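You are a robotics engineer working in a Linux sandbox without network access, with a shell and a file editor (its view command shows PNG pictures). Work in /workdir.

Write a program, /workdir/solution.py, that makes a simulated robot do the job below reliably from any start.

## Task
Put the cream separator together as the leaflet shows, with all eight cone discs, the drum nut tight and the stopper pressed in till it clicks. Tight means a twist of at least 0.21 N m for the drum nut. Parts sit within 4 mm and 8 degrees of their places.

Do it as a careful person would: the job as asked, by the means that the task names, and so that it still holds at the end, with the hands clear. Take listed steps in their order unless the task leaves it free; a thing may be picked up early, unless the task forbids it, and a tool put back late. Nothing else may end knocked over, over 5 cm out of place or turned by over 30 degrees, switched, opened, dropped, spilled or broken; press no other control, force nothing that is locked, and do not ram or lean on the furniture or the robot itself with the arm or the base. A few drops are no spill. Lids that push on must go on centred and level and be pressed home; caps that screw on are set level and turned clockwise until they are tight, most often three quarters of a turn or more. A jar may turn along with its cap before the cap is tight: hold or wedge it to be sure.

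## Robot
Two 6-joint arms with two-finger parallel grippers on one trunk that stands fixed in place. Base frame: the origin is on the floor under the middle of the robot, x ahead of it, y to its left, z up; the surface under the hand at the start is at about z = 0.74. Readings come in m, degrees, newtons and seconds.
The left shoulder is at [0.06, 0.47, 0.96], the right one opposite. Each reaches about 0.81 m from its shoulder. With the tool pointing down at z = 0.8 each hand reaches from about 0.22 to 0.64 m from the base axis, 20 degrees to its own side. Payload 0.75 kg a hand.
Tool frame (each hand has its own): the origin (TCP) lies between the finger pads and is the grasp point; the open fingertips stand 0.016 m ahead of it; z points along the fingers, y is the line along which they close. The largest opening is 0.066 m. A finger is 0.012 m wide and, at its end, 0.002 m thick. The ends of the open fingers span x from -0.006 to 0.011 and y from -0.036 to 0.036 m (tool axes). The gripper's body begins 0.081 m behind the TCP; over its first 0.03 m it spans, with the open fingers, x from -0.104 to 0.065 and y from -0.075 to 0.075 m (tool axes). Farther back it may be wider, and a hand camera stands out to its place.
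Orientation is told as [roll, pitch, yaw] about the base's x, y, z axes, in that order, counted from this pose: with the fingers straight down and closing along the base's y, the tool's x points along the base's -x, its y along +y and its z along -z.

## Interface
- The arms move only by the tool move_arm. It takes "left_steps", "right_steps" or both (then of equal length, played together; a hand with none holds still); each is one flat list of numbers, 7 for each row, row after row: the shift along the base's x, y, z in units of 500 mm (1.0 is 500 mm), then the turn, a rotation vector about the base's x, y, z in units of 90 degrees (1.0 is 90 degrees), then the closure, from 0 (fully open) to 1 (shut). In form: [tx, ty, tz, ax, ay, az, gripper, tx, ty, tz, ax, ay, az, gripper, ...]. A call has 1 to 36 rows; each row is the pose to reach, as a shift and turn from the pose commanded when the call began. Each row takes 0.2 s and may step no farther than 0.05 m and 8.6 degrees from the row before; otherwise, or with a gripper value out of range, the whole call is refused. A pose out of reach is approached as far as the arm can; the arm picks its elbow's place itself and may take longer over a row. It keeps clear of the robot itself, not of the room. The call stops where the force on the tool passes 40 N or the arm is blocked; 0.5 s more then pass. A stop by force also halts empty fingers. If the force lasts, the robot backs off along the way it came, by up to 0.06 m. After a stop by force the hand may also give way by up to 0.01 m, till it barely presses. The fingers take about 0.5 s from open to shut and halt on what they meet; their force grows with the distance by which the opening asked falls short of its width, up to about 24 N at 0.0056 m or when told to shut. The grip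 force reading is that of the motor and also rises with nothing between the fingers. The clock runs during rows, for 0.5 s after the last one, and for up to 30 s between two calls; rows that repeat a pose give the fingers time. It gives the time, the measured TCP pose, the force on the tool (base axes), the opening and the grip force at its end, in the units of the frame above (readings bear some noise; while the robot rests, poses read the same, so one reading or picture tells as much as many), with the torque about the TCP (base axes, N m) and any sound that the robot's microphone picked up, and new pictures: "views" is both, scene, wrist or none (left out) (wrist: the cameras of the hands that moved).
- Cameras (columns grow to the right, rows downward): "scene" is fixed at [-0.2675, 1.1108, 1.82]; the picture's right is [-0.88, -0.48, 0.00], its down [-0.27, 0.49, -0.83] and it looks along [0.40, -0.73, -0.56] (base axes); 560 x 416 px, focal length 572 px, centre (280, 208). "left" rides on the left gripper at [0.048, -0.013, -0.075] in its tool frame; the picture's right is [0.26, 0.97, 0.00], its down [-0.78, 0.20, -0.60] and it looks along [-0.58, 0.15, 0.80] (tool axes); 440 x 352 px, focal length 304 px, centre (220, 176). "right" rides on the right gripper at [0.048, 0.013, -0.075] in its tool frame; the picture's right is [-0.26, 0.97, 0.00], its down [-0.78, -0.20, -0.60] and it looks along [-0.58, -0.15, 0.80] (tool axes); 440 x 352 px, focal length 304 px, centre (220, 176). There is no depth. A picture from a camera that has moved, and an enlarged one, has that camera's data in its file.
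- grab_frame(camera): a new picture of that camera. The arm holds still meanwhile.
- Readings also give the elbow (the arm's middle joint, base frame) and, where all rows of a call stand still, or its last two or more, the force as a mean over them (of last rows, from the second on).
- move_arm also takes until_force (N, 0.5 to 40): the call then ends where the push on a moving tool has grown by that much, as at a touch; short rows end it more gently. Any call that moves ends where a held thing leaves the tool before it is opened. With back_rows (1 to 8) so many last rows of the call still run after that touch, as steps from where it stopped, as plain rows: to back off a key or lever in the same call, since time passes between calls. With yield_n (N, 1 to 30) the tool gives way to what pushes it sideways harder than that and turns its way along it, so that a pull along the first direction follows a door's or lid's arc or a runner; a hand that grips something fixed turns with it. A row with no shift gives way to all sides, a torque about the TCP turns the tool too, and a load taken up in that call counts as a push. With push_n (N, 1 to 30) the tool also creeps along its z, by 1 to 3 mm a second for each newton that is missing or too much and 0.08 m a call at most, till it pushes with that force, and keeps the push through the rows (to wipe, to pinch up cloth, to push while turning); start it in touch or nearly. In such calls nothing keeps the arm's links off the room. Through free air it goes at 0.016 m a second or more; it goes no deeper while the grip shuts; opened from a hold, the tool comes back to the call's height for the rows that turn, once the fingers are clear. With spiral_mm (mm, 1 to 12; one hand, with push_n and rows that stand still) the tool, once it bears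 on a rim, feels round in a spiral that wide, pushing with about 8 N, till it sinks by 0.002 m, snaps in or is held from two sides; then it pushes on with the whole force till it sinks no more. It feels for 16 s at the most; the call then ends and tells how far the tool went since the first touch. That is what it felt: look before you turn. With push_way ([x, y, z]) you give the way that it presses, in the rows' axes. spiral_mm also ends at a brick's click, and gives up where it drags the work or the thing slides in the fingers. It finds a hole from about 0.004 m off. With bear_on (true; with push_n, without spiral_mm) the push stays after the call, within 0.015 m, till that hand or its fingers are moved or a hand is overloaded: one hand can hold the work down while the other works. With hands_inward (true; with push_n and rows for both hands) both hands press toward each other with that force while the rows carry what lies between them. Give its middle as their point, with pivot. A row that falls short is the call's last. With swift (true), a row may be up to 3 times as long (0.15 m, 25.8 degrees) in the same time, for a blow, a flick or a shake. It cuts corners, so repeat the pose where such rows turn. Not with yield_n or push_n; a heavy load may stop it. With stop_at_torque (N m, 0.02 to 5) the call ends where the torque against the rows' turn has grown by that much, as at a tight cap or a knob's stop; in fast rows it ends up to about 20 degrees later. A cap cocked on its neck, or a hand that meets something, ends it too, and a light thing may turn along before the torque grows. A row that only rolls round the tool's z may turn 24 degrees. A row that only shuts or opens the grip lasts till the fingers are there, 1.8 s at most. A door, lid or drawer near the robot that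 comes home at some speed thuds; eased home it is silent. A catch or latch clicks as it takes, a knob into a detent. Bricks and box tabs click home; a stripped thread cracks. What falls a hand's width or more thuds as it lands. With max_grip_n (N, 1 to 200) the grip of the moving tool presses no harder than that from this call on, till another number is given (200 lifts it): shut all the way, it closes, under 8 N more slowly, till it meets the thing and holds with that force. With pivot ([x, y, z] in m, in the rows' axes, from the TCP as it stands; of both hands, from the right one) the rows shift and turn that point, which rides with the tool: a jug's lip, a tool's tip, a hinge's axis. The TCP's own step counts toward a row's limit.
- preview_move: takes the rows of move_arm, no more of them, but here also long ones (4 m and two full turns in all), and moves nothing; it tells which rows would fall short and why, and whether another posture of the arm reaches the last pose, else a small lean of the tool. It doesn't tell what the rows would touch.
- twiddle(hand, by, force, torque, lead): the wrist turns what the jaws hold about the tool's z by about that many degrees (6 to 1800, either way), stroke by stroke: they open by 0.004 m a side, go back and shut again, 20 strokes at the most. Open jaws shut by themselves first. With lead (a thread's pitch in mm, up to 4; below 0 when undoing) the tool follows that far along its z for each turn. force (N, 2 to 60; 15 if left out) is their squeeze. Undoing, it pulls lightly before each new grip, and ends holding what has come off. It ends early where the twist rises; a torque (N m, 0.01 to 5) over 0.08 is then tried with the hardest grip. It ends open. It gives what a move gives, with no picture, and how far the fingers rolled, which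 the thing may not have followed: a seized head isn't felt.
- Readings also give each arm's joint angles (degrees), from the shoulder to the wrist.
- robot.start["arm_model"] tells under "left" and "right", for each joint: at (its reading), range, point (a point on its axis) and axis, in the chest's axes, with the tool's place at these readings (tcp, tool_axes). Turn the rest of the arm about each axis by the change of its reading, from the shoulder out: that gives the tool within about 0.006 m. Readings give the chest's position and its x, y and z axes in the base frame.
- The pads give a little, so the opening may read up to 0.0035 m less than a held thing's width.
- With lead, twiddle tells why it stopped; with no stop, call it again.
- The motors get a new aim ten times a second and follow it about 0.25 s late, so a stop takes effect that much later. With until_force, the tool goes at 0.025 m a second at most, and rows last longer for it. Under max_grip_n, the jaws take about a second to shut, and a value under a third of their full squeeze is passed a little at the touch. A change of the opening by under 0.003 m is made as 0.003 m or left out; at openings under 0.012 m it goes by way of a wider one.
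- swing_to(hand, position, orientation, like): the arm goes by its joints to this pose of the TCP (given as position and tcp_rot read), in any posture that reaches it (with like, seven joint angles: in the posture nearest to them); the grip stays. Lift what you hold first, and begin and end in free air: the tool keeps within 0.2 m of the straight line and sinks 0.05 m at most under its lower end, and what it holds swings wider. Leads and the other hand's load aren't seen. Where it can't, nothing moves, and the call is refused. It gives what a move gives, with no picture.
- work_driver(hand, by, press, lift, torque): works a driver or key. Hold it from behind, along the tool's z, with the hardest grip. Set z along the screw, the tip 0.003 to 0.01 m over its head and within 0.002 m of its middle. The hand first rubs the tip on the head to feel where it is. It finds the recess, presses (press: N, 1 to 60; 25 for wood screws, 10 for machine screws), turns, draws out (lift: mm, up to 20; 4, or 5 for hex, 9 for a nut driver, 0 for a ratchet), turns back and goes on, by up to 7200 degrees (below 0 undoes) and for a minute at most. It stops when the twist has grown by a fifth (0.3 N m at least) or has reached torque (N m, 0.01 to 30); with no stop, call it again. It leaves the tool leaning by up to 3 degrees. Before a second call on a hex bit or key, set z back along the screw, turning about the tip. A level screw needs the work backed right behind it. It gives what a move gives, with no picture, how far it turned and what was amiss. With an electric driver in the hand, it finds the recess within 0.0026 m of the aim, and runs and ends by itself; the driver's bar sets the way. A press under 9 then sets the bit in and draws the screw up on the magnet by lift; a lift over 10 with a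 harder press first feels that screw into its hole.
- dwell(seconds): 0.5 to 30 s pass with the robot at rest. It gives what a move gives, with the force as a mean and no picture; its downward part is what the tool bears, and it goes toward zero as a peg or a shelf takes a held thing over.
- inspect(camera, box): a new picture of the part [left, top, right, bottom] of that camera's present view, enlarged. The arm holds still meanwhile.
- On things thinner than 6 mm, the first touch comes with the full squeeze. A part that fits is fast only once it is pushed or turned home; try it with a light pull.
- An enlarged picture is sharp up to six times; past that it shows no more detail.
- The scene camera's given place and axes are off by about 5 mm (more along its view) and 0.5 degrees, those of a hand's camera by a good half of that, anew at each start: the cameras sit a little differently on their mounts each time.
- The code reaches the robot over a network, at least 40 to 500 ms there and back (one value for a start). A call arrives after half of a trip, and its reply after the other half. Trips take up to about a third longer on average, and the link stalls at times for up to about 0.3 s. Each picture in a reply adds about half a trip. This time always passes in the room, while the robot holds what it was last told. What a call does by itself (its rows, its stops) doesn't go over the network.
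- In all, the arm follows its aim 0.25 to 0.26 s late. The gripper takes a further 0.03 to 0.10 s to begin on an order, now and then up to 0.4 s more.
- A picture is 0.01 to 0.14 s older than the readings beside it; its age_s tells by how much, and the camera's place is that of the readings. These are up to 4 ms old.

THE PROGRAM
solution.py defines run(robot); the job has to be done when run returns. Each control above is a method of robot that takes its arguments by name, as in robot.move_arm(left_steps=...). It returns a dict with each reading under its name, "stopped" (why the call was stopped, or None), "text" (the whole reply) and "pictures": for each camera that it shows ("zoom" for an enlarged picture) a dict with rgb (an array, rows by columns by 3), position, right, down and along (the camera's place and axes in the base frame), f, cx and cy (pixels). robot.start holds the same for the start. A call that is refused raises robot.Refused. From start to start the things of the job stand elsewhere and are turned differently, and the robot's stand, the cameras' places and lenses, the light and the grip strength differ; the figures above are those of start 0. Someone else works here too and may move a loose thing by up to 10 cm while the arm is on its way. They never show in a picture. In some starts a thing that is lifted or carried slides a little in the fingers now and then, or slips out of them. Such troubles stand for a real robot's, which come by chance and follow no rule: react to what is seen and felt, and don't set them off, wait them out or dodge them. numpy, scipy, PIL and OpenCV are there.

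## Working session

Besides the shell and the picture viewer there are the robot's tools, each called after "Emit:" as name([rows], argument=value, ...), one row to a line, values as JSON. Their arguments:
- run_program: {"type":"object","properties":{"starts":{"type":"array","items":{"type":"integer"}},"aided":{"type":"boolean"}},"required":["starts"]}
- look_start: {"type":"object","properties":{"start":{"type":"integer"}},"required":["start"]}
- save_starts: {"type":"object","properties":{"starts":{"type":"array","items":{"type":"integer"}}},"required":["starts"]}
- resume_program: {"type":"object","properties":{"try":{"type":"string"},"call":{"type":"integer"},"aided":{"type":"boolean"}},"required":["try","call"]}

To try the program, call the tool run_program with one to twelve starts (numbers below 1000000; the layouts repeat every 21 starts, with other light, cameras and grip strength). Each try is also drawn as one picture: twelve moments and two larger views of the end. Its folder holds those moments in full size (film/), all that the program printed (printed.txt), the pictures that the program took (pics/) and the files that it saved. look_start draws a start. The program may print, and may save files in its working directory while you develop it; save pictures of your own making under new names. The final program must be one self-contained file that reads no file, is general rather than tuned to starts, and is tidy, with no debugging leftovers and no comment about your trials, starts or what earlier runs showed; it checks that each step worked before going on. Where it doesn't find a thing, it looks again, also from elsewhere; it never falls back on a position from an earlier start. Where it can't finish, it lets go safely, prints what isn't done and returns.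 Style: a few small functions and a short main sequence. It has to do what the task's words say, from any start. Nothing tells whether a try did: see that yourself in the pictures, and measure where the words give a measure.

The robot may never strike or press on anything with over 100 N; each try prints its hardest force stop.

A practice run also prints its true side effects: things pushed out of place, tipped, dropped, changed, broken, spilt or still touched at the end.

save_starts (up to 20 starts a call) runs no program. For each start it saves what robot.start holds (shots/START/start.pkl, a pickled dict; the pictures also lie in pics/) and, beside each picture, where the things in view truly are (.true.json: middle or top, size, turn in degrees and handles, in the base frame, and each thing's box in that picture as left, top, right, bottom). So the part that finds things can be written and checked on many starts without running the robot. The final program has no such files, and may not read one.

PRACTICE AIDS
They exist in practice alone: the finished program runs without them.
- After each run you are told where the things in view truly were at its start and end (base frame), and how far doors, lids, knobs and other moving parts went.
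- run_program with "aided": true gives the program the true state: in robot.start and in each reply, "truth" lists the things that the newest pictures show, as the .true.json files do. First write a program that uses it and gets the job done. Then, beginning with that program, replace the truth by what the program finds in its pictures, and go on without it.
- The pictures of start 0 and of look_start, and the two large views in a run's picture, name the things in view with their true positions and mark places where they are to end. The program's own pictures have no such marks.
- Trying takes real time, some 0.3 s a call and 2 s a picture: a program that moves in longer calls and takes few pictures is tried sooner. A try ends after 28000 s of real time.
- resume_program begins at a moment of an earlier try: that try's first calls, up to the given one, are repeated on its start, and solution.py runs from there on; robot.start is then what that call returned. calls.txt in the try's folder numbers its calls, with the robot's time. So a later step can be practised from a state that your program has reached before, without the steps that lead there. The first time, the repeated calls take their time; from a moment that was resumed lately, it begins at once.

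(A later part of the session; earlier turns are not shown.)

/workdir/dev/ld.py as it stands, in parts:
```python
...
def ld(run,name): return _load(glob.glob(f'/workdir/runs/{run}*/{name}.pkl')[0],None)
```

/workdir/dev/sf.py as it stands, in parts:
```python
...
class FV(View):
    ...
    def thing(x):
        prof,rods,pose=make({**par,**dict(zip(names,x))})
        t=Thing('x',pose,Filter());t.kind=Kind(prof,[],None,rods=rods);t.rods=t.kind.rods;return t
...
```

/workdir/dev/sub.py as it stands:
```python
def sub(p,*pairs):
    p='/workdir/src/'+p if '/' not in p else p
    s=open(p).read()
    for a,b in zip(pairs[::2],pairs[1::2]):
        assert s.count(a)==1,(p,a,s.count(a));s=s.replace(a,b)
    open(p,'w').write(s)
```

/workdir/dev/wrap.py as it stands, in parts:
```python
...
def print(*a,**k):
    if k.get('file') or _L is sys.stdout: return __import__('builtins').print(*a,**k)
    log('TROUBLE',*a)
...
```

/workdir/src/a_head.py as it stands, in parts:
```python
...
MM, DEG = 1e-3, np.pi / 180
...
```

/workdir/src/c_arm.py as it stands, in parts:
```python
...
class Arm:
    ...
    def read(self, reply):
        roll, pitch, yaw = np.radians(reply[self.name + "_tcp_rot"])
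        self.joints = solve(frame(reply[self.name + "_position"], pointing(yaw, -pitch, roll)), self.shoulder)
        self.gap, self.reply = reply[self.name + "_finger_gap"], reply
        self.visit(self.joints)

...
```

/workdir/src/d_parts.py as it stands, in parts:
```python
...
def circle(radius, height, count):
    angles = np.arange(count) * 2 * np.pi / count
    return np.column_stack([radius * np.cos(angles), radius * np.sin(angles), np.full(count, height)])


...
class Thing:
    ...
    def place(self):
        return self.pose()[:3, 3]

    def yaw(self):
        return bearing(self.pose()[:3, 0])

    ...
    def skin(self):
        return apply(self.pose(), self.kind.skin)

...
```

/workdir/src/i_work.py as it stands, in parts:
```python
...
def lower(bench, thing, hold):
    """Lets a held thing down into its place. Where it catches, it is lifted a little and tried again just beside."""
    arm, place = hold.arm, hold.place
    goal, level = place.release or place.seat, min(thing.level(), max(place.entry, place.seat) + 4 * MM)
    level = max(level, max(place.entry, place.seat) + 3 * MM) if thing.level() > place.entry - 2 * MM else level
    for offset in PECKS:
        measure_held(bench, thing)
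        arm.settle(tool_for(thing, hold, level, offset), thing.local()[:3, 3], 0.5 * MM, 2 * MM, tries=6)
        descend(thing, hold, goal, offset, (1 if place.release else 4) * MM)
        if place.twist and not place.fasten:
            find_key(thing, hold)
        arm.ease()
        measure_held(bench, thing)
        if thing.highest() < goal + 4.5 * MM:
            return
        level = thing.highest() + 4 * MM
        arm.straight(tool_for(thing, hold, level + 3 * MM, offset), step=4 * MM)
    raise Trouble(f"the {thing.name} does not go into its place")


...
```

```bash
cd /workdir; cat src/e_vision.py; cat dev/wrap.py dev/r1.py dev/r7.py dev/mk.sh dev/dry.py
```

```text
# ---------------------------------------------------------------- seeing

NEARBY = np.array([[0, 0], [1.5, 0], [-1.5, 0], [0, 1.5], [0, -1.5]])


def finger_section(gap, side, height):
    """The corners of a finger's cross-section at this height over its tip, in the tool's frame."""
    inner, outer = gap / 2, gap / 2 + 2.5 * MM + 0.425 * height
    return np.array([[x, side * y, 15.5 * MM - height] for y in (inner, outer)
                     for x in (8.4 * MM + 0.205 * height, -1.3 * MM - 0.356 * height)])


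def solid(corners):
    """A convex body: its corners and the planes that bound it."""
    return corners, np.unique(ConvexHull(corners).equations.round(6), axis=0)


@functools.cache
def fingers(gap):
    return [solid(np.vstack([finger_section(gap, side, height * MM) for height in span]))
            for span in ((0, 12), (12, 50, 72), (72, 92)) for side in (1, -1)]


def blocked(points, eye, planes, margin=1.3 * MM):
    """Which points a convex body hides from the eye."""
    slope = (points - eye) @ planes[:, :3].T + 1e-12
    way = (margin - planes[:, 3] - planes[:, :3] @ eye) / slope
    return np.where(slope < 0, way, 0).max(axis=1, initial=0) < np.where(slope > 0, way, 1).min(axis=1, initial=1)


def finger_rods(gap, side):
    near, far = np.array([8.43, side * 2.49, 15.5]), np.array([-1.26, side * 0.13, 15.5])
    up_near, up_far, across = np.array([0.205, side * 0.425, -1]), np.array([-0.356, side * 0.097, -1]), 9.69 * X
    lines = ((near + 1.5 * up_near, near + 22 * up_near), (far + 0.15 * across, far + 0.85 * across),
             (far + 2 * up_far, far + 30 * up_far))
    return [(a * MM + side * gap / 2 * Y, b * MM + side * gap / 2 * Y, 0) for a, b in lines]


def sample(image, pixels):
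    pixels = pixels.astype(np.float32).reshape(len(pixels), -1, 2)
    return cv2.remap(image, pixels[..., 0], pixels[..., 1], cv2.INTER_LINEAR, borderMode=cv2.BORDER_REPLICATE)


def edge_field(image):
    """Edge direction as the doubled angle, of a length that nears 1 on clear edges."""
    dx, dy = cv2.Sobel(image, -1, 1, 0, scale=1 / 8), cv2.Sobel(image, -1, 0, 1, scale=1 / 8)
    field = np.dstack([(dx * dx - dy * dy).sum(axis=2), 2 * (dx * dy).sum(axis=2)])
    return field / (np.linalg.norm(field, axis=2, keepdims=True) + 40)


class View:
    """A hand camera's picture, with the arm's readings."""

    def __init__(self, arm, picture):
        self.arm, self.joints, self.rgb = arm, arm.joints, picture["rgb"]
        self.focal, self.centre = picture["f"], np.array([picture["cx"], picture["cy"]]) - 0.5
        self.image = cv2.GaussianBlur(16 * np.sqrt(self.rgb.astype(np.float32)), (0, 0), 0.7)
        self.field = edge_field(self.image)
        self.fingers, self.free = fingers(round(arm.gap, 3))[:4], np.zeros(self.rgb.shape[:2], np.uint8)
        self.free[3:-3, 3:-3] = 1
        for corners, _ in self.fingers:
            hull = cv2.convexHull(self.project(corners, arm.camera_in_tool()).astype(np.int32))
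            cv2.fillConvexPoly(self.free, hull, 0)
            cv2.polylines(self.free, [hull], True, 0, int(self.focal / 30))

    def camera(self):
        return self.arm.tool(self.joints) @ self.arm.camera_in_tool()

    def project(self, points, camera):
        seen = apply(inverse(camera), points)
        return self.centre + self.focal * seen[:, :2] / np.maximum(seen[:, 2:], 1e-3)

    def jacobian(self, point):
        """How a frame that rides with the camera at this point moves with the state."""
        result = self.arm.jacobian(point, self.arm.mount, self.joints)
        lever = point - self.camera()[:3, 3]
        result[:3, self.arm.mount] += np.cross(result[3:, self.arm.mount].T, lever).T
        return result

    def faces(self, thing):
        """Whether any of a thing can be in the picture."""
        camera = self.camera()
        points = apply(inverse(camera) @ thing.pose(), thing.kind.skin[::7])
        return np.any(np.all(self.focal * np.abs(points[:, :2]) < points[:, 2:] * self.centre, axis=1))

    def shows(self, points, others):
        camera = self.camera()
        shown = np.all(np.abs(self.project(points, camera) - self.centre) < self.centre - 3, axis=1)
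        in_tool = apply(inverse(self.arm.tool(self.joints)), points)
        for _, planes in self.fingers:
            shown &= ~blocked(in_tool, self.arm.camera_in_tool()[:3, 3], planes)
        for other in others:
            if other and other.kind and shown.any():
                shown[shown] = ~other.hides(points[shown], camera[:3, 3])
        return shown

    def outline(self, thing, others, edges=None):
        """The visible points of a thing's edges and their steps, in the room's frame."""
        pose = thing.pose()
        edges = (edges or thing.edges)(apply(inverse(pose), self.camera()[:3, 3]))
        points, steps = (np.vstack(column) for column in zip(*edges))
        points, steps = apply(pose, points), steps @ pose[:3, :3].T
        shown = self.shows(points, {thing, *others})
        return points[shown], steps[shown]

    def normals(self, points, steps, camera):
        """Pixels, the edges' normals there, and the length in pixels that each point stands for."""
        pixels = self.project(points, camera)
        along = (self.project(points + 0.01 * steps, camera) - pixels) * 100
        return pixels, unit(along)[:, ::-1] * [1, -1], np.linalg.norm(along, axis=1)

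    def agreement(self, pixels, normals, field=None):
        """How well the picture's edges run along these, for each point and each of its places."""
        field = sample(self.field if field is None else field, pixels)
        return field[..., 0] * (normals[:, :1] ** 2 - normals[:, 1:] ** 2) + field[..., 1] * 2 * normals.prod(1)[:, None]

    def nearest_edges(self, pixels, normals, reach):
        """Signed distance along each normal to the likeliest edge, and whether there is one."""
        offsets = np.arange(-reach - 1, reach + 1.01, 0.5)
        line = pixels[:, None] + offsets[:, None] * normals[:, None]
        aside = 1.2 * normals[:, None, ::-1] * [1, -1]
        colours = sum(sample(self.image, line + sign * aside) for sign in (-1, 0, 1)) / 3
        slope, offsets = np.linalg.norm(colours[:, 2:] - colours[:, :-2], axis=2), offsets[2:-2]
        before, here, after = slope[:, :-2], slope[:, 1:-1], slope[:, 2:]
        merit = ((here >= after) & (here > before)) * np.minimum(here, 25) * np.exp(-1.4 * (offsets / reach) ** 2)
        best = np.arange(len(pixels)), merit.argmax(axis=1)
        between = 0.25 * (before - after)[best] / np.minimum((before - 2 * here + after)[best], -1e-6)
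        return offsets[best[1]] + between.clip(-0.5, 0.5), (here[best] > 5) & (merit[best] > 0)

    def painted(self, thing, others):
        """The share of a thing's sample places that have its colour."""
        radius, height, ranges = thing.kind.paint
        points = apply(thing.pose(), circle(radius * MM, (height + 0.2) * MM, 24))
        points = points[self.shows(points, {thing, *others})]
        if not len(points):
            return 0.5
        colours = sample(self.rgb, self.project(points, self.camera())).astype(np.float32) / 255
        colours = cv2.cvtColor(colours, cv2.COLOR_RGB2HSV)[:, 0]
        colours[:, 0] = wrap(colours[:, 0], 360)
        low, high = np.transpose(ranges)
        return np.all((colours >= low) & (colours <= high), axis=1).mean()


class Fit:
    """A thing's outline drawn onto the edges of a view, from where it is believed to be or where a guess ended.

    Its support tells how much of the outline found an edge.
    """

    def __init__(self, view, thing, others, guess=None):
        view.arm.visit(view.joints)
        self.view, self.thing, self.camera, self.start, self.origin = view, thing, view.camera(), thing.pose(), thing.place()
        self.support, self.size, self.surprise, self.change = 0.0, 0.0, 0.0, np.zeros(6)
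        if guess:
            back, end = self.start @ inverse(guess.start), nudged(guess.start, guess.change[:3], guess.change[3:])
            self.points, self.steps = apply(back, guess.points), guess.steps @ back[:3, :3].T
            self.change = np.concatenate([end[:3, 3] - self.origin, turn_between(self.start, end)])
        else:
            self.points, self.steps = view.outline(thing, others)
        if len(self.points) < 16:
            return
        self.jacobian = thing.jacobian() - view.jacobian(self.origin)
        sight = self.points.mean(axis=0) - self.camera[:3, 3]
        noise = np.diag([(0.1 * MM) ** 2 + 0.0006 ** 2 * (sight @ sight)] * 3 + [(0.3 * DEG) ** 2] * 3)
        noise[:3, :3] += np.outer(sight, sight) * 0.003 ** 2
        self.prior = self.jacobian @ thing.belief.cov @ self.jacobian.T + noise
        self.size = np.minimum(view.normals(self.points, self.steps, self.camera)[2], 4).sum()
        if not guess:
            self.slide()
        for reach in (2, 2, 2, 2) if guess else (5, 3, 3, 2, 2):
            pixels, normals, weights, slopes = self.linearised()
            gaps, found = view.nearest_edges(pixels, normals, reach)
            self.improve(slopes, gaps, weights * found / (1 + (gaps / (0.3 * reach)) ** 2) ** 2, 0.3 * reach)
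        self.support = np.average(view.agreement(pixels, normals)[:, 0] * found / (1 + gaps ** 4), weights=weights)
        self.surprise = self.change @ np.linalg.solve(self.prior, self.change)

    def linearised(self):
        spin = turn(self.change[3:])
        levers = (self.points - self.origin) @ spin.T
        points = self.origin + self.change[:3] + levers
        pixels, normals, lengths = self.view.normals(points, self.steps @ spin.T, self.camera)
        seen = apply(inverse(self.camera), points)
        slopes = np.column_stack([normals, -(normals * seen[:, :2]).sum(axis=1) / seen[:, 2]])
        slopes = self.view.focal / seen[:, 2:] * slopes @ self.camera[:3, :3].T
        return pixels, normals, np.minimum(lengths / 4, 1), np.hstack([slopes, np.cross(levers, slopes)])

    def slide(self):
        """Shifts the outline as a whole to where it agrees best with the picture."""
        pixels, normals, weights, slopes = self.linearised()
        doubt = np.sqrt(np.einsum("ij,jk,ik->i", slopes, self.prior, slopes).max())
        reach = np.clip(3 * doubt, 3, 45)
        shifts = np.array(list(itertools.product(np.linspace(-reach, reach, 2 * int(reach / 1.3) + 1), repeat=2)))
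        merit = weights @ self.view.agreement(pixels[:, None] + shifts, normals)
        merit *= 1 - 0.15 * (shifts ** 2).sum(axis=1) / reach ** 2
        self.improve(slopes, normals @ shifts[merit.argmax()], weights, 1.5)

    def improve(self, slopes, gaps, weights, scatter):
        weighted, firmness = slopes.T * weights / scatter ** 2, np.linalg.inv(self.prior)
        self.posterior = np.linalg.inv(weighted @ slopes + firmness)
        self.change = self.change + self.posterior @ (weighted @ gaps - firmness @ self.change)

    def clarity(self):
        return self.support * self.size / (self.size + 100)

    def good(self, least=0.4):
        return self.support > least and self.surprise < 40

    def accept(self):
        self.thing.belief.update(self.jacobian, self.prior, self.change, self.posterior)


SCATTER = np.random.default_rng(0).standard_normal((3000, 6)) * np.linspace(0, 1.5, 3000)[:, None] ** 0.5


def seek(view, thing, others, shift, spin, count=10):
    """The best fit of a thing in a view, among those from poses about so far off (mm and degrees)."""
    def merit(index):
        thing.base = nudged(base, changes[index, :3], changes[index, 3:])
        fit = Fit(view, thing, others)
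        thing.base = nudged(thing.base, axes.T @ fit.change[:3], axes.T @ fit.change[3:])
        fit = Fit(view, thing, others)
        likeness = fit.clarity() * (0.5 + 0.5 * view.painted(thing, others))
        thing.base = base
        return likeness * (1 - 0.004 * SCATTER[index] @ SCATTER[index]), index, fit

    base, changes, camera = thing.base, SCATTER @ thing.play(shift, spin).T, view.camera()
    axes = thing.holder.tool()[:3, :3] if thing.holder else np.eye(3)
    points, steps = (column[::2] for column in view.outline(thing, others))
    if len(points) < 8:
        return Fit(view, thing, others)
    _, normals, lengths = view.normals(points, steps, camera)
    spins = Rotation.from_rotvec(changes[:, 3:] @ axes.T).as_matrix()
    moved = thing.place() + changes[:, :3] @ axes.T + np.einsum("kij,nj->nki", spins, points - thing.place())
    pixels = view.project(moved.reshape(-1, 3), camera).reshape(len(points), -1, 2)
    scores = np.minimum(lengths, 4) @ view.agreement(pixels, normals, cv2.GaussianBlur(view.field, (0, 0), 2))
    chosen = [0]
    for index in np.argsort(-scores)[:200]:
        if len(chosen) < count and np.abs(pixels[:, chosen] - pixels[:, [index]]).mean(axis=(0, 2)).min() > 2:
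            chosen.append(index)
    return max(map(merit, chosen))[2]


@functools.cache
def peaks(view, kind, foot, count=20, cell=2 * MM):
    """Places on the table where the picture shows this kind's rims, each with its score."""
    camera = view.camera()
    size = 400
    corner = camera[:2, 3] + 0.25 * camera[:2, 2] - size * cell / 2
    score = np.zeros((size, size), np.float32)
    for radius, height in kind.profile[kind.rims]:
        plane = camera[:3, :3].T @ np.column_stack([cell * X, cell * Y, [*corner, foot + height] - camera[:3, 3]])
        lens = np.array([[view.focal, 0, view.centre[0]], [0, view.focal, view.centre[1]], Z]) @ plane
        image, free = (cv2.warpPerspective(layer, lens, (size, size), flags=cv2.INTER_LINEAR | cv2.WARP_INVERSE_MAP)
                       for layer in (view.image, view.free))
        field = edge_field(image) * free[..., None]
        span = int(radius / cell) + 2
        dy, dx = np.mgrid[-span:span + 1, -span:span + 1]
        ring, angle = np.clip(1.2 - np.abs(np.hypot(dx, dy) - radius / cell), 0, 1), 2 * np.arctan2(dy, dx)
        for layer, wave in ((field[..., 0], np.cos(angle)), (field[..., 1], np.sin(angle))):
            score += cv2.filter2D(layer, -1, ring * wave / ring.sum() / len(kind.rims))
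    rows, columns = np.nonzero((score == cv2.dilate(score, np.ones((9, 9)))) & (score > 0.15))
    best = np.argsort(-score[rows, columns])[:count]
    return [(score[rows[i], columns[i]], np.array([*corner + cell * np.array([columns[i], rows[i]]), foot])) for i in best]


# ---- development wrapper
import pickle,time,os,sys,io
np.set_printoptions(precision=1,suppress=True,linewidth=200)
_L=open('log.txt','w');_N=[0];_T0=time.time();_VIEWS=[];_B=[None];_SEEN=set()
def log(*a): print(f'[{_N[0]}]',*a,file=_L,flush=True)
TN={'necked top disc':'necked disc','milk float':'float','milk tank':'bowl','tank stopper':'stopper'}
class _Robot:
    def __init__(s,r): s.r=r;s.start=r.start;s.Refused=r.Refused
    def __getattr__(s,n):
        f=getattr(s.r,n)
        def g(**k):
            _N[0]+=1
            try: rep=f(**k)
            except Exception as e:
                log('REFUSED',n,e);raise
            if k.get('push_n'): log('PUSH',k['push_n'],rep['right_position'],rep['right_ft_force'],rep['right_finger_gap'],[t['foot_top_z'] for t in rep.get('truth',[]) if 'stopper' in t['name']])
            if rep.get('stopped'): log('STOPPED',rep['stopped'])
            for key in rep:
                if 'sound' in key or 'heard' in key: log('SOUND',rep[key])
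            t=' | '.join(l for l in rep['text'].split('\n') if l and not l.startswith(('left_','right_','chest','time_s','truth','picture','right joints','left joints')))
            if t not in _SEEN or any(w in t for w in('click','thud','crack','short')): _SEEN.add(t);log('TEXT',t[:400])
            return rep
        return g
class _P(pickle.Pickler):
    def persistent_id(s,o):
        if isinstance(o,_Robot): return ('robot',)
        if isinstance(o,Kind): return ('kind',[n for n,k in KINDS.items() if k is o][0])
        if isinstance(o,type) and o.__name__ in('Bench','Arm','Thing','Filter','Hold','Step','Place','View','Fit'): return ('cls',o.__name__)
    def reducer_override(s,o):
        if type(o).__name__ in('Bench','Arm','Thing','Filter','Hold','Step','Place','View','Fit'):
            d=dict(o.__dict__)
            if 'reply' in d: d['reply']={k:v for k,v in d['reply'].items() if k!='pictures'}
            return object.__new__,(type(o),),d
        return NotImplemented
def _load(f,robot):
    class U(pickle.Unpickler):
        def persistent_load(s,p): return robot if p[0]=='robot' else KINDS[p[1]] if p[0]=='kind' else globals()[p[1]]
    r=U(open(f,'rb')).load()
    for t in r[0].things: t.__dict__.setdefault('missed',False)
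    return r
def checkpoint(bench,tag,extra=None):
    pickle.dump(_SAG,open('sag.pkl','wb'))
    _P(open(f'ck_{tag}.pkl','wb')).dump((bench,_N[0],extra));log('CHECKPOINT',tag,f'{time.time()-_T0:.0f}s')
def _draw(view,things,scale=2):
    im=cv2.resize(view.rgb[...,::-1],None,fx=scale,fy=scale,interpolation=cv2.INTER_CUBIC).copy()
    for t in things:
        if not t.kind.rims or not view.faces(t): continue
        P,_=view.outline(t,things)
        for u in view.project(P,view.camera())[::2]: cv2.circle(im,tuple(int(x) for x in np.round(((u+.5)*scale-.5)*16)),28 if t.holder else 18,(255,255,0) if t.holder else (0,255,0),-1,cv2.LINE_AA,4)
    return im
def _wrap(cls,name):
    def deco(w):
        f=getattr(cls,name) if cls else globals()[name]
        g=lambda *a,**k: w(f,*a,**k)
        if cls: setattr(cls,name,g)
        else: globals()[name]=g
    return deco
def _tilt(R): return np.array([R[0,2],R[1,2]])/DEG
def _rel(bench,t):
    p=t.pose();return f'{t.name} rel {((p[:3,3]-[*bench.stack[0].place()[:2],TABLE])/MM).round(1)} lean {_tilt(p).round(1)}' if bench.stack else ''
@_wrap(Bench,'measure')
def _(f,b,view,thing,*a,**k):
    fit=f(b,view,thing,*a,**k);_VIEWS.append((thing,fit));return fit
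_CUR=[None]
@_wrap(Bench,'picture')
def _(f,b,arm):
    v=f(b,arm);_LV[0]=v
    if DRAW and _CUR[0]: _P(open(f'v_{_N[0]:04d}.pkl','wb')).dump((b,arm,arm.reply['pictures'][arm.name],*_CUR[0]))
    return v
_LV=[None]
@_wrap(Bench,'look')
def _(f,b,arm,thing,*a,**k):
    _VIEWS.clear();_CUR[0]=(thing,a);p0=thing.local();ok=f(b,arm,thing,*a,**k);_CUR[0]=None;view=_LV[0];fit=Fit(view,thing,b.things)
    ch=np.concatenate([thing.local()[:3,3]-p0[:3,3],turn_between(p0,thing.local())])
    log('  look',arm.name[0],'held' if thing.holder else 'free','' if ok else 'BAD',f'sup {fit.support:.2f}/{fit.size:.0f} ch',(ch*[1e3,1e3,1e3,57,57,57]).round(1),_rel(b,thing),'|',' '.join(f'{t.name.split()[-1][:4]}:{x.support:.2f}/{x.size:.0f}/{x.surprise:.0f}' for t,x in _VIEWS if x.size>100 and not x.good(.5)))
    tr=arm.reply.get('truth')
    if tr:
        c=[t for t in tr if TN.get(t['name'],t['name'])==thing.name]
        if c:
            t=min(c,key=lambda t:np.linalg.norm(t['centre']-thing.place()-thing.kind.height/2*Z));log('     truth',t['centre'],t['foot_top_z'],'yaw',t['yaw'],'tilt',t['tilt'],'est',(thing.place()+thing.pose()[:3,2]*thing.kind.height/2).round(4).tolist(),round(thing.yaw()/DEG))
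    if DRAW: cv2.imwrite(f'look_{_N[0]:04d}.jpg',_draw(view,b.things),[1,88])
    return ok
def print(*a,**k):
    if k.get('file') or _L is sys.stdout: return __import__('builtins').print(*a,**k)
    log('TROUBLE',*a)
@_wrap(Bench,'search')
def _(f,b,t): log(' SEARCH',t.name,t.place().round(3).tolist());r=f(b,t);log(' FOUND',t.name,t.place().round(3).tolist());return r
@_wrap(Bench,'likeness')
def _(f,b,t,place,*a):
    r=f(b,t,place,*a)
    if b.stack and r>.2: log('  likeness',place.round(3).tolist(),round(r,2))
    return r
@_wrap(None,'move')
def _(f,b,t,h,*a):
    log(' MOVE',t.name,t.place().round(3).tolist(),h.arm.name,f'cost {h.cost:.1f} tilt {h.tilt/DEG:.0f} side {h.side} az {h.taking/DEG:.0f} {h.putting/DEG:.0f} to {h.place.anchor.name} {h.place.anchor.place()[:2].round(3).tolist()}');r=f(b,t,h,*a)
    log(' MOVED',r,_rel(b,t),f'yaw {(t.yaw()-b.stack[0].yaw())/DEG:.0f} aside {h.place.aside(t)/MM:.1f} over {(t.highest()-h.place.seat)/MM:.1f}');return r
@_wrap(Arm,'settle')
def _(f,arm,pose,point=(0,0,0),*a,**k):
    e=lambda: (apply(arm.tool(),np.array(point))-apply(pose,np.array(point)))/MM
    e0=e();n=_N[0];r=f(arm,pose,point,*a,**k);log('  settle',e0,'->',e(),'rot',turn_between(pose,arm.tool())/DEG,'calls',_N[0]-n,'F',arm.reply[arm.name+'_ft_force']);return r
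@_wrap(Arm,'straight')
def _(f,arm,pose,*a,**k):
    r=f(arm,pose,*a,**k);log('  straight to z',round((pose[2,3]-TABLE)/MM,1),'err',(arm.tool()[:3,3]-pose[:3,3])/MM,'F',arm.reply[arm.name+'_ft_force'],'gap',round(arm.gap/MM,1),_held(arm));return r
@_wrap(Arm,'bear_down')
def _(f,arm,pose,point):
    s0=arm.send
    def send(*a,**k):
        r=s0(*a,**k);log('   PRESS at',(apply(arm.tool(),point)-apply(pose,point))/MM,'rot',turn_between(pose,arm.tool())/DEG,'F',arm.reply[arm.name+'_ft_force'],'gap',round(arm.gap/MM,1));return r
    arm.send=send
    try: return f(arm,pose,point)
    finally: del arm.send
@_wrap(Arm,'grip')
def _(f,arm,gap,*a,**k):
    p=arm.tool()[:3,3];r=f(arm,gap,*a,**k);log('  grip',round(gap/MM,1),'->',round(arm.gap/MM,1),arm.reply[arm.name+'_finger_force'],'moved',(arm.tool()[:3,3]-p)/MM);return r
@_wrap(Bench,'go')
def _(f,b,arm,goal,*a,**k):
    t=time.time();r=f(b,arm,goal,*a,**k);log('  go',arm.name,(goal/DEG).round(),'err',(arm.tool()[:3,3]-arm.tool(goal)[:3,3])/MM,f'{time.time()-t:.1f}s');return r
def _held(arm):
    return ' '.join(f'foot {t.level()/MM:.1f}' for t in (_B[0].things if _B[0] else []) if t.holder is arm)
@_wrap(None,'twist')
def _(f,thing,hold,*a,**k):
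    r=f(thing,hold,*a,**k);arm=hold.arm;log('  twist az',round(hold.putting/DEG),'got',round(bearing(-arm.tool()[:3,0])/DEG),_held(arm),'F',arm.reply[arm.name+'_ft_force'],'M',arm.reply[arm.name+'_moment']);return r
_SAG=[]
@_wrap(Arm,'play')
def _(f,arm,path,*a,**k):
    j0=arm.joints;r=f(arm,path,*a,**k);_SAG.append((arm.name,arm.aim,arm.joints,path[-1]-path[max(-4,-len(path))],path[-1]-j0));return r
STEPS=DRUM+COVERS
def devstart(robot):
    robot=_Robot(robot)
    if RESUME:
        bench,_N[0],extra=_load(RESUME,robot)
        pass
    else: bench,extra=Bench(robot),None
    _B[0]=bench
    return bench,extra
@_wrap(Bench,'tour')
def _(f,b,arm,*a):
    vs=f(b,arm,*a);_TOUR.extend((arm.name,v.joints,v.pic) for v in vs);pickle.dump((arm.robot.start,_TOUR),open('tour.pkl','wb'));return vs
_TOUR=[]
@_wrap(View,'__init__')
def _(f,v,arm,picture): f(v,arm,picture);v.pic=picture
def run(robot):
    bench,first=devstart(robot)
    try:
        if first is None:
            bench.survey();first=FIRST
            for t in bench.things: log(t.name,t.place().round(4).tolist(),round(bearing(t.pose()[:3,0])/DEG))
        for i in range(first,LAST):
            checkpoint(bench,i,i);log('STEP',i,STEPS[i].name)
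            if i in (0,14): make_way(bench,*((COVERS,EASY) if i else (STEPS,2*HARD-3)))
            assemble(bench,STEPS[i])
        checkpoint(bench,LAST,LAST);log('ALL DONE')
    except Trouble as e: log('GAVE UP',e)
    bench.park()
_po=Step.place
def _pl(s,bench):
    p=_po(s,bench);p.top=max(p.top,0.209);return p
Step.place=_pl
def run(robot):
    bench,first=devstart(robot)
    try:
        if first is None:
            bench.survey();first=FIRST
            for t in bench.things: log(t.name,t.place().round(4).tolist(),round(bearing(t.pose()[:3,0])/DEG))
        for i in range(first,LAST):
            checkpoint(bench,i,i);log('STEP',i,STEPS[i].name)
            if i in (0,14): make_way(bench,*((COVERS,EASY) if i else (STEPS,2*HARD-3)))
            assemble(bench,STEPS[i])
        checkpoint(bench,LAST,LAST);log('ALL DONE')
    except Trouble as e: log('GAVE UP',e)
    bench.park()
#!/bin/bash
# mk.sh runfile LAST [try tag]
cd /workdir
{ cat src/*.py; echo; echo "DRAW=${DRAW:-True};LAST=$2;FIRST=${FIRST:-0}"; if [ -n "$3" ]; then echo "RESUME='$(ls -d /workdir/runs/$3*)/ck_$4.pkl'"; else echo "RESUME=None"; fi; cat dev/wrap.py dev/$1.py; } > solution.py
python3 -m py_compile solution.py
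[ -n "$3" ] && grep -h "CHECKPOINT $4 " runs/$3*/log.txt; ls -d runs/$3* | tail -1
exec(open('/workdir/dev/ld.py').read())
log=lambda *a:0
RT=[]
def goto(b,arm,goal,what,load=()):
    t0=time.time()
    other=b.left if arm is b.right else b.right;other.joints=posture(other,*PARKED[other.name])
    try:
        rows=route(arm,goal,b.points(),load)
        c=min(room(arm,r,arm.gap,b.points(),load)[1].min() for r in rows)
        if time.time()-t0>2.5 or c<5*MM: print('      slow/tight route',what,f'{time.time()-t0:.1f}s rows {len(rows)} body {c/MM:.0f}')
    except Trouble as e: print('      NO ROUTE',what,(arm.joints/DEG).round(),(goal/DEG).round())
    arm.joints=goal
def move(b,t,h,work=None):
    if work: return
    if h.place.anchor not in b.stack or h.cost>4: print('  ',t.name,t.place()[:2].round(2).tolist(),h.arm.name,f'cost {h.cost:.1f} tilt {h.tilt/DEG:.0f} az {h.taking/DEG:.0f} {h.putting/DEG:.0f} to {h.place.anchor.name}',h.place.anchor.place()[:2].round(2).tolist()) if t.name!='cone disc' or h.cost>8 else 0
    if ROUTES:
        arm,k,pl=h.arm,t.kind,h.place;g=t.stance()@hand_on(k,h.tilt,h.side,h.taking);arm.gap=FULL_GAP
        goto(b,arm,arm.joints_for(nudged(g,headroom(k)*Z)),'to '+t.name)
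        t.suppose(inverse(g)@t.pose(),(0,0,0),(0,0,0),arm);arm.gap=k.grip[3];arm.joints=arm.raised(arm.joints_for(g),g[2,3]+HOVER+(t.stand.kind.height-k.rest if t.stand else 0))
        goto(b,arm,arm.joints_for(tool_for(t,h,pl.top+HOVER)),'with '+t.name,[solid(apply(t.local(),k.skin[::3]))])
        j=arm.joints_for(tool_for(t,h,pl.release or pl.seat));arm.joints=arm.raised(j,TABLE+max(pl.top,pl.seat+k.height)+35*MM);arm.gap=FULL_GAP
    t.suppose(frame((0,0,0),turn((h.place.yaw or 0)*Z)),(0,0,0));expect(t,h.place)
    if ROUTES:
        arm=b.nearest_arm(t.place())
        j=next(b.viewpoints(arm,t.place()+.7*k.height*Z,.2),None)
        if j is None: print('      NO VIEW',t.name)
        else: goto(b,arm,j,'view '+t.name)
    return True
def push(b,later,t):
    t0=time.time();h,way=plan_push(b,later,t,b.named('stopper')[0])
    if way is None or h.cost==np.inf: print('   NO PUSH',t.name);return False
    print('   push',t.name,t.place()[:2].round(2).tolist(),(way[:2]/MM).round(),f'cost {h.cost:.1f} tilt {h.tilt/DEG:.0f} az {h.taking/DEG:.0f} {h.putting/DEG:.0f} {time.time()-t0:.0f}s');t.suppose(nudged(t.pose(),way-7*MM*unit(way)),(0,0,0));return True
ROUTES=not os.environ.get('NOROUTE')
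for tr in sys.argv[1:]:
    b=ld(tr,'ck_0')[0];t0=time.time();print('==',tr,'housing',b.stack[0].place().round(3).tolist(),flush=True)
    for steps,ahead,limit in ((DRUM,DRUM+COVERS,2*HARD-3),(COVERS,COVERS,EASY)):
        make_way(b,ahead,limit);print('   --')
        for s in steps:
            try: assemble(b,s)
            except Trouble as e: print('   FAIL',e);t=s.part(b);expect(t,s.place(b));b.stack.append(t)
    print(f'   {time.time()-t0:.0f}s',flush=True)
```

```bash
cd /workdir; cat dev/sub.py dev/ld.py; cat > /tmp/e.py <<'EOF'
exec(open('dev/sub.py').read())
sub('i_work.py','''    goal, level = place.release or place.seat, min(thing.level(), max(place.entry, place.seat) + 4 * MM)
    level = max(level, max(place.entry, place.seat) + 3 * MM) if thing.level() > place.entry - 2 * MM else level
''','''    goal, mouth, level = place.release or place.seat, max(place.entry, place.seat), thing.level()
    level = max(level - 2 * MM, mouth + 4 * MM) if level > mouth - 2 * MM else level
''')
EOF
python3 /tmp/e.py; sed -i 's/way-7\*MM\*unit(way)/way-8*MM*unit(way)/' dev/dry.py; dev/mk.sh r1 20; ls runs | tail -30
```

```text
def sub(p,*pairs):
    p='/workdir/src/'+p if '/' not in p else p
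    s=open(p).read()
    for a,b in zip(pairs[::2],pairs[1::2]):
        assert s.count(a)==1,(p,a,s.count(a));s=s.replace(a,b)
    open(p,'w').write(s)
import glob,os,sys
os.chdir('/tmp')
src=''.join(open(f).read() for f in sorted(glob.glob('/workdir/src/*.py')))+'\nDRAW=False;LAST=0;RESUME=None\n'+open('/workdir/dev/wrap.py').read().replace("_L=open('log.txt','w')","_L=sys.stdout")
exec(src,globals())
def ld(run,name): return _load(glob.glob(f'/workdir/runs/{run}*/{name}.pkl')[0],None)
runs/037_start8
029_start36
029_start37
029_start38
029_start39
029_start40
030_start0
031_start0
031_start28
031_start29
031_start4
032_start4
033_start0
033_start29
033_start4
034_start0
035_start0
035_start2
035_start29
035_start4
036_start0
036_start2
036_start4
037_start0
037_start1
037_start2
037_start4
037_start5
037_start6
037_start7
037_start8
```

```bash
cd /workdir; (NOROUTE=1 timeout 560 python3 dev/dry.py 037_start2 023_start3 037_start6 > /tmp/d1.txt 2>&1 &) ; NOROUTE=1 timeout 560 python3 dev/dry.py 028_start31 029_start33 029_start36 029_start38 > /tmp/d2.txt 2>&1; cat /tmp/d1.txt /tmp/d2.txt
```

```text
== 037_start2 housing [0.476, -0.053, 0.74]
   push drum nut [0.64, -0.15] [-6. 58.] cost 7.1 tilt -30 az 228 228 6s
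   --
   drum nut [0.63, -0.1] right cost 4.5 tilt 30 az 48 84 to drum base [0.48, -0.05]
   --
   45s
== 023_start3 housing [0.522, -0.147, 0.74]
   NO PUSH drum nut
   --
   disc carrier [0.52, 0.26] left cost 4.8 tilt 20 az 276 300 to mark [0.34, -0.11]
   necked disc [0.63, 0.17] left cost 5.0 tilt 30 az 288 324 to mark [0.34, -0.11]
   drum hood [0.52, 0.15] left cost 4.1 tilt 20 az 336 288 to mark [0.34, -0.11]
   NO PUSH drum nut
   FAIL the drum nut is not in its place
   float [0.53, 0.02] left cost 5.4 tilt 20 az 312 288 to mark [0.34, -0.11]
   --
   140s
== 037_start6 housing [0.471, -0.145, 0.74]
   push disc carrier [0.58, -0.08] [-29.  50.] cost 4.7 tilt -30 az 300 204 5s
   --
   disc carrier [0.56, -0.04] left cost 6.6 tilt 45 az 300 264 to mark [0.32, -0.13]
   drum hood [0.43, 0.19] left cost 4.1 tilt 10 az 312 264 to mark [0.28, -0.09]
   float [0.58, 0.09] left cost 5.3 tilt 20 az 324 240 to mark [0.28, -0.09]
   --
   95s
== 028_start31 housing [0.471, -0.045, 0.74]
   NO PUSH drum nut
   --
   NO PUSH drum nut
   FAIL the drum nut is not in its place
   --
   50s
== 029_start33 housing [0.524, -0.208, 0.74]
   push drum nut [0.69, -0.15] [-34.  59.] cost 11.2 tilt 38 az 324 24 4s
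   push drum nut [0.66, -0.1] [-34.  59.] cost 8.2 tilt 38 az 324 36 5s
   float [0.72, -0.28] right cost 7.0 tilt 38 az 348 60 to mark [0.5, -0.75]
   --
   disc carrier [0.62, 0.08] left cost 5.1 tilt 30 az 324 288 to mark [0.34, -0.15]
   drum hood [0.53, 0.25] left cost 4.2 tilt 20 az 324 264 to mark [0.28, -0.13]
   drum nut [0.63, -0.05] right cost 5.1 tilt 50 az 12 12 to drum base [0.52, -0.21]
   --
   97s
== 029_start36 housing [0.524, -0.303, 0.74]
   push drum nut [0.68, -0.31] [-7. 68.] cost 6.5 tilt -20 az 240 180 2s
   drum nut [0.68, -0.25] right cost 9.8 tilt 20 az 0 24 to mark [0.48, -0.15]
   push float [0.73, -0.24] [-4. 39.] cost 24.9 tilt 10 az 0 12 8s
   push float [0.73, -0.21] [-67.  14.] cost 12.3 tilt -55 az 240 180 6s
   push float [0.67, -0.19] [-55.  40.] cost 6.2 tilt -40 az 240 168 8s
   --
   disc carrier [0.55, 0.04] right cost 5.8 tilt 38 az 36 288 to drum base [0.52, -0.3]
   necked disc [0.53, 0.14] left cost 5.9 tilt 10 az 336 312 to mark [0.5, 0.05]
   --
   float [0.62, -0.16] right cost 4.7 tilt -30 az 156 240 to float chamber [0.52, -0.3]
   113s
== 029_start38 housing [0.526, -0.203, 0.74]
   push necked disc [0.69, -0.14] [-34.  59.] cost 9.4 tilt 45 az 336 36 4s
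   necked disc [0.66, -0.09] right cost 11.2 tilt 38 az 24 264 to mark [0.28, -0.17]
   --
   disc carrier [0.63, 0.03] left cost 5.9 tilt 45 az 324 348 to mark [0.36, -0.09]
   drum hood [0.54, 0.19] left cost 4.1 tilt 20 az 336 276 to mark [0.3, -0.13]
   --
   float [0.63, 0.18] left cost 4.7 tilt 30 az 348 276 to mark [0.32, -0.15]
   95s
```

```bash
cd /workdir; cat > dev/map.py <<'EOF'
exec(open('/workdir/dev/ld.py').read())
ims=[]
for tr in sys.argv[1:]:
    b=ld(tr,'ck_0')[0]
    im=np.full((760,1000,3),255,np.uint8)
    def px(p): return (int(500-(p[1]+0.1)*900),int(740-(p[0]-0.05)*900))
    for t in b.things:
        for p in t.skin(): cv2.circle(im,px(p),1,(int(min(255,(p[2]-.74)*2000)),0,0),-1)
    for t in b.things:
        if t.name not in('cone disc','peg','bar','block'): cv2.putText(im,t.name,px(t.place()),0,.45,(0,0,255),1)
    for a in b.arms: cv2.circle(im,px(a.shoulder),6,(0,150,0),-1)
    ims.append(im)
    for t in b.things:
        if t.name not in('cone disc','peg','bar','block'): print(t.name,t.place().round(3).tolist(),round(t.yaw()/DEG))
cv2.imwrite('/tmp/map.png',np.vstack(ims))
EOF
python3 dev/map.py 023_start3 028_start31
```

```text
housing [0.522, -0.147, 0.74] 0
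bowl [0.742, -0.61, 0.74] 0
skim milk spout [0.323, -0.356, 0.74] -90
cream spout [0.482, -0.328, 0.739] 55
float chamber [0.473, -0.584, 0.74] 0
drum base [0.322, -0.11, 0.74] 0
drum hood [0.519, 0.154, 0.739] 0
sealing ring [0.333, -0.232, 0.751] 0
disc carrier [0.521, 0.263, 0.74] 0
necked disc [0.634, 0.173, 0.74] 0
float [0.528, 0.02, 0.74] 0
stopper [0.659, -0.299, 0.744] 0
drum nut [0.64, -0.045, 0.74] 0
housing [0.471, -0.045, 0.74] 1
bowl [0.731, -0.348, 0.74] 0
skim milk spout [0.293, -0.281, 0.74] -100
cream spout [0.532, -0.253, 0.739] -84
float chamber [0.419, -0.528, 0.74] 1
drum base [0.288, -0.004, 0.74] 0
drum hood [0.469, 0.287, 0.739] 0
sealing ring [0.341, -0.116, 0.752] 0
disc carrier [0.588, 0.07, 0.74] 0
necked disc [0.568, 0.317, 0.739] 0
float [0.617, 0.182, 0.74] 0
stopper [0.679, -0.165, 0.745] 0
drum nut [0.581, -0.016, 0.74] 0
```

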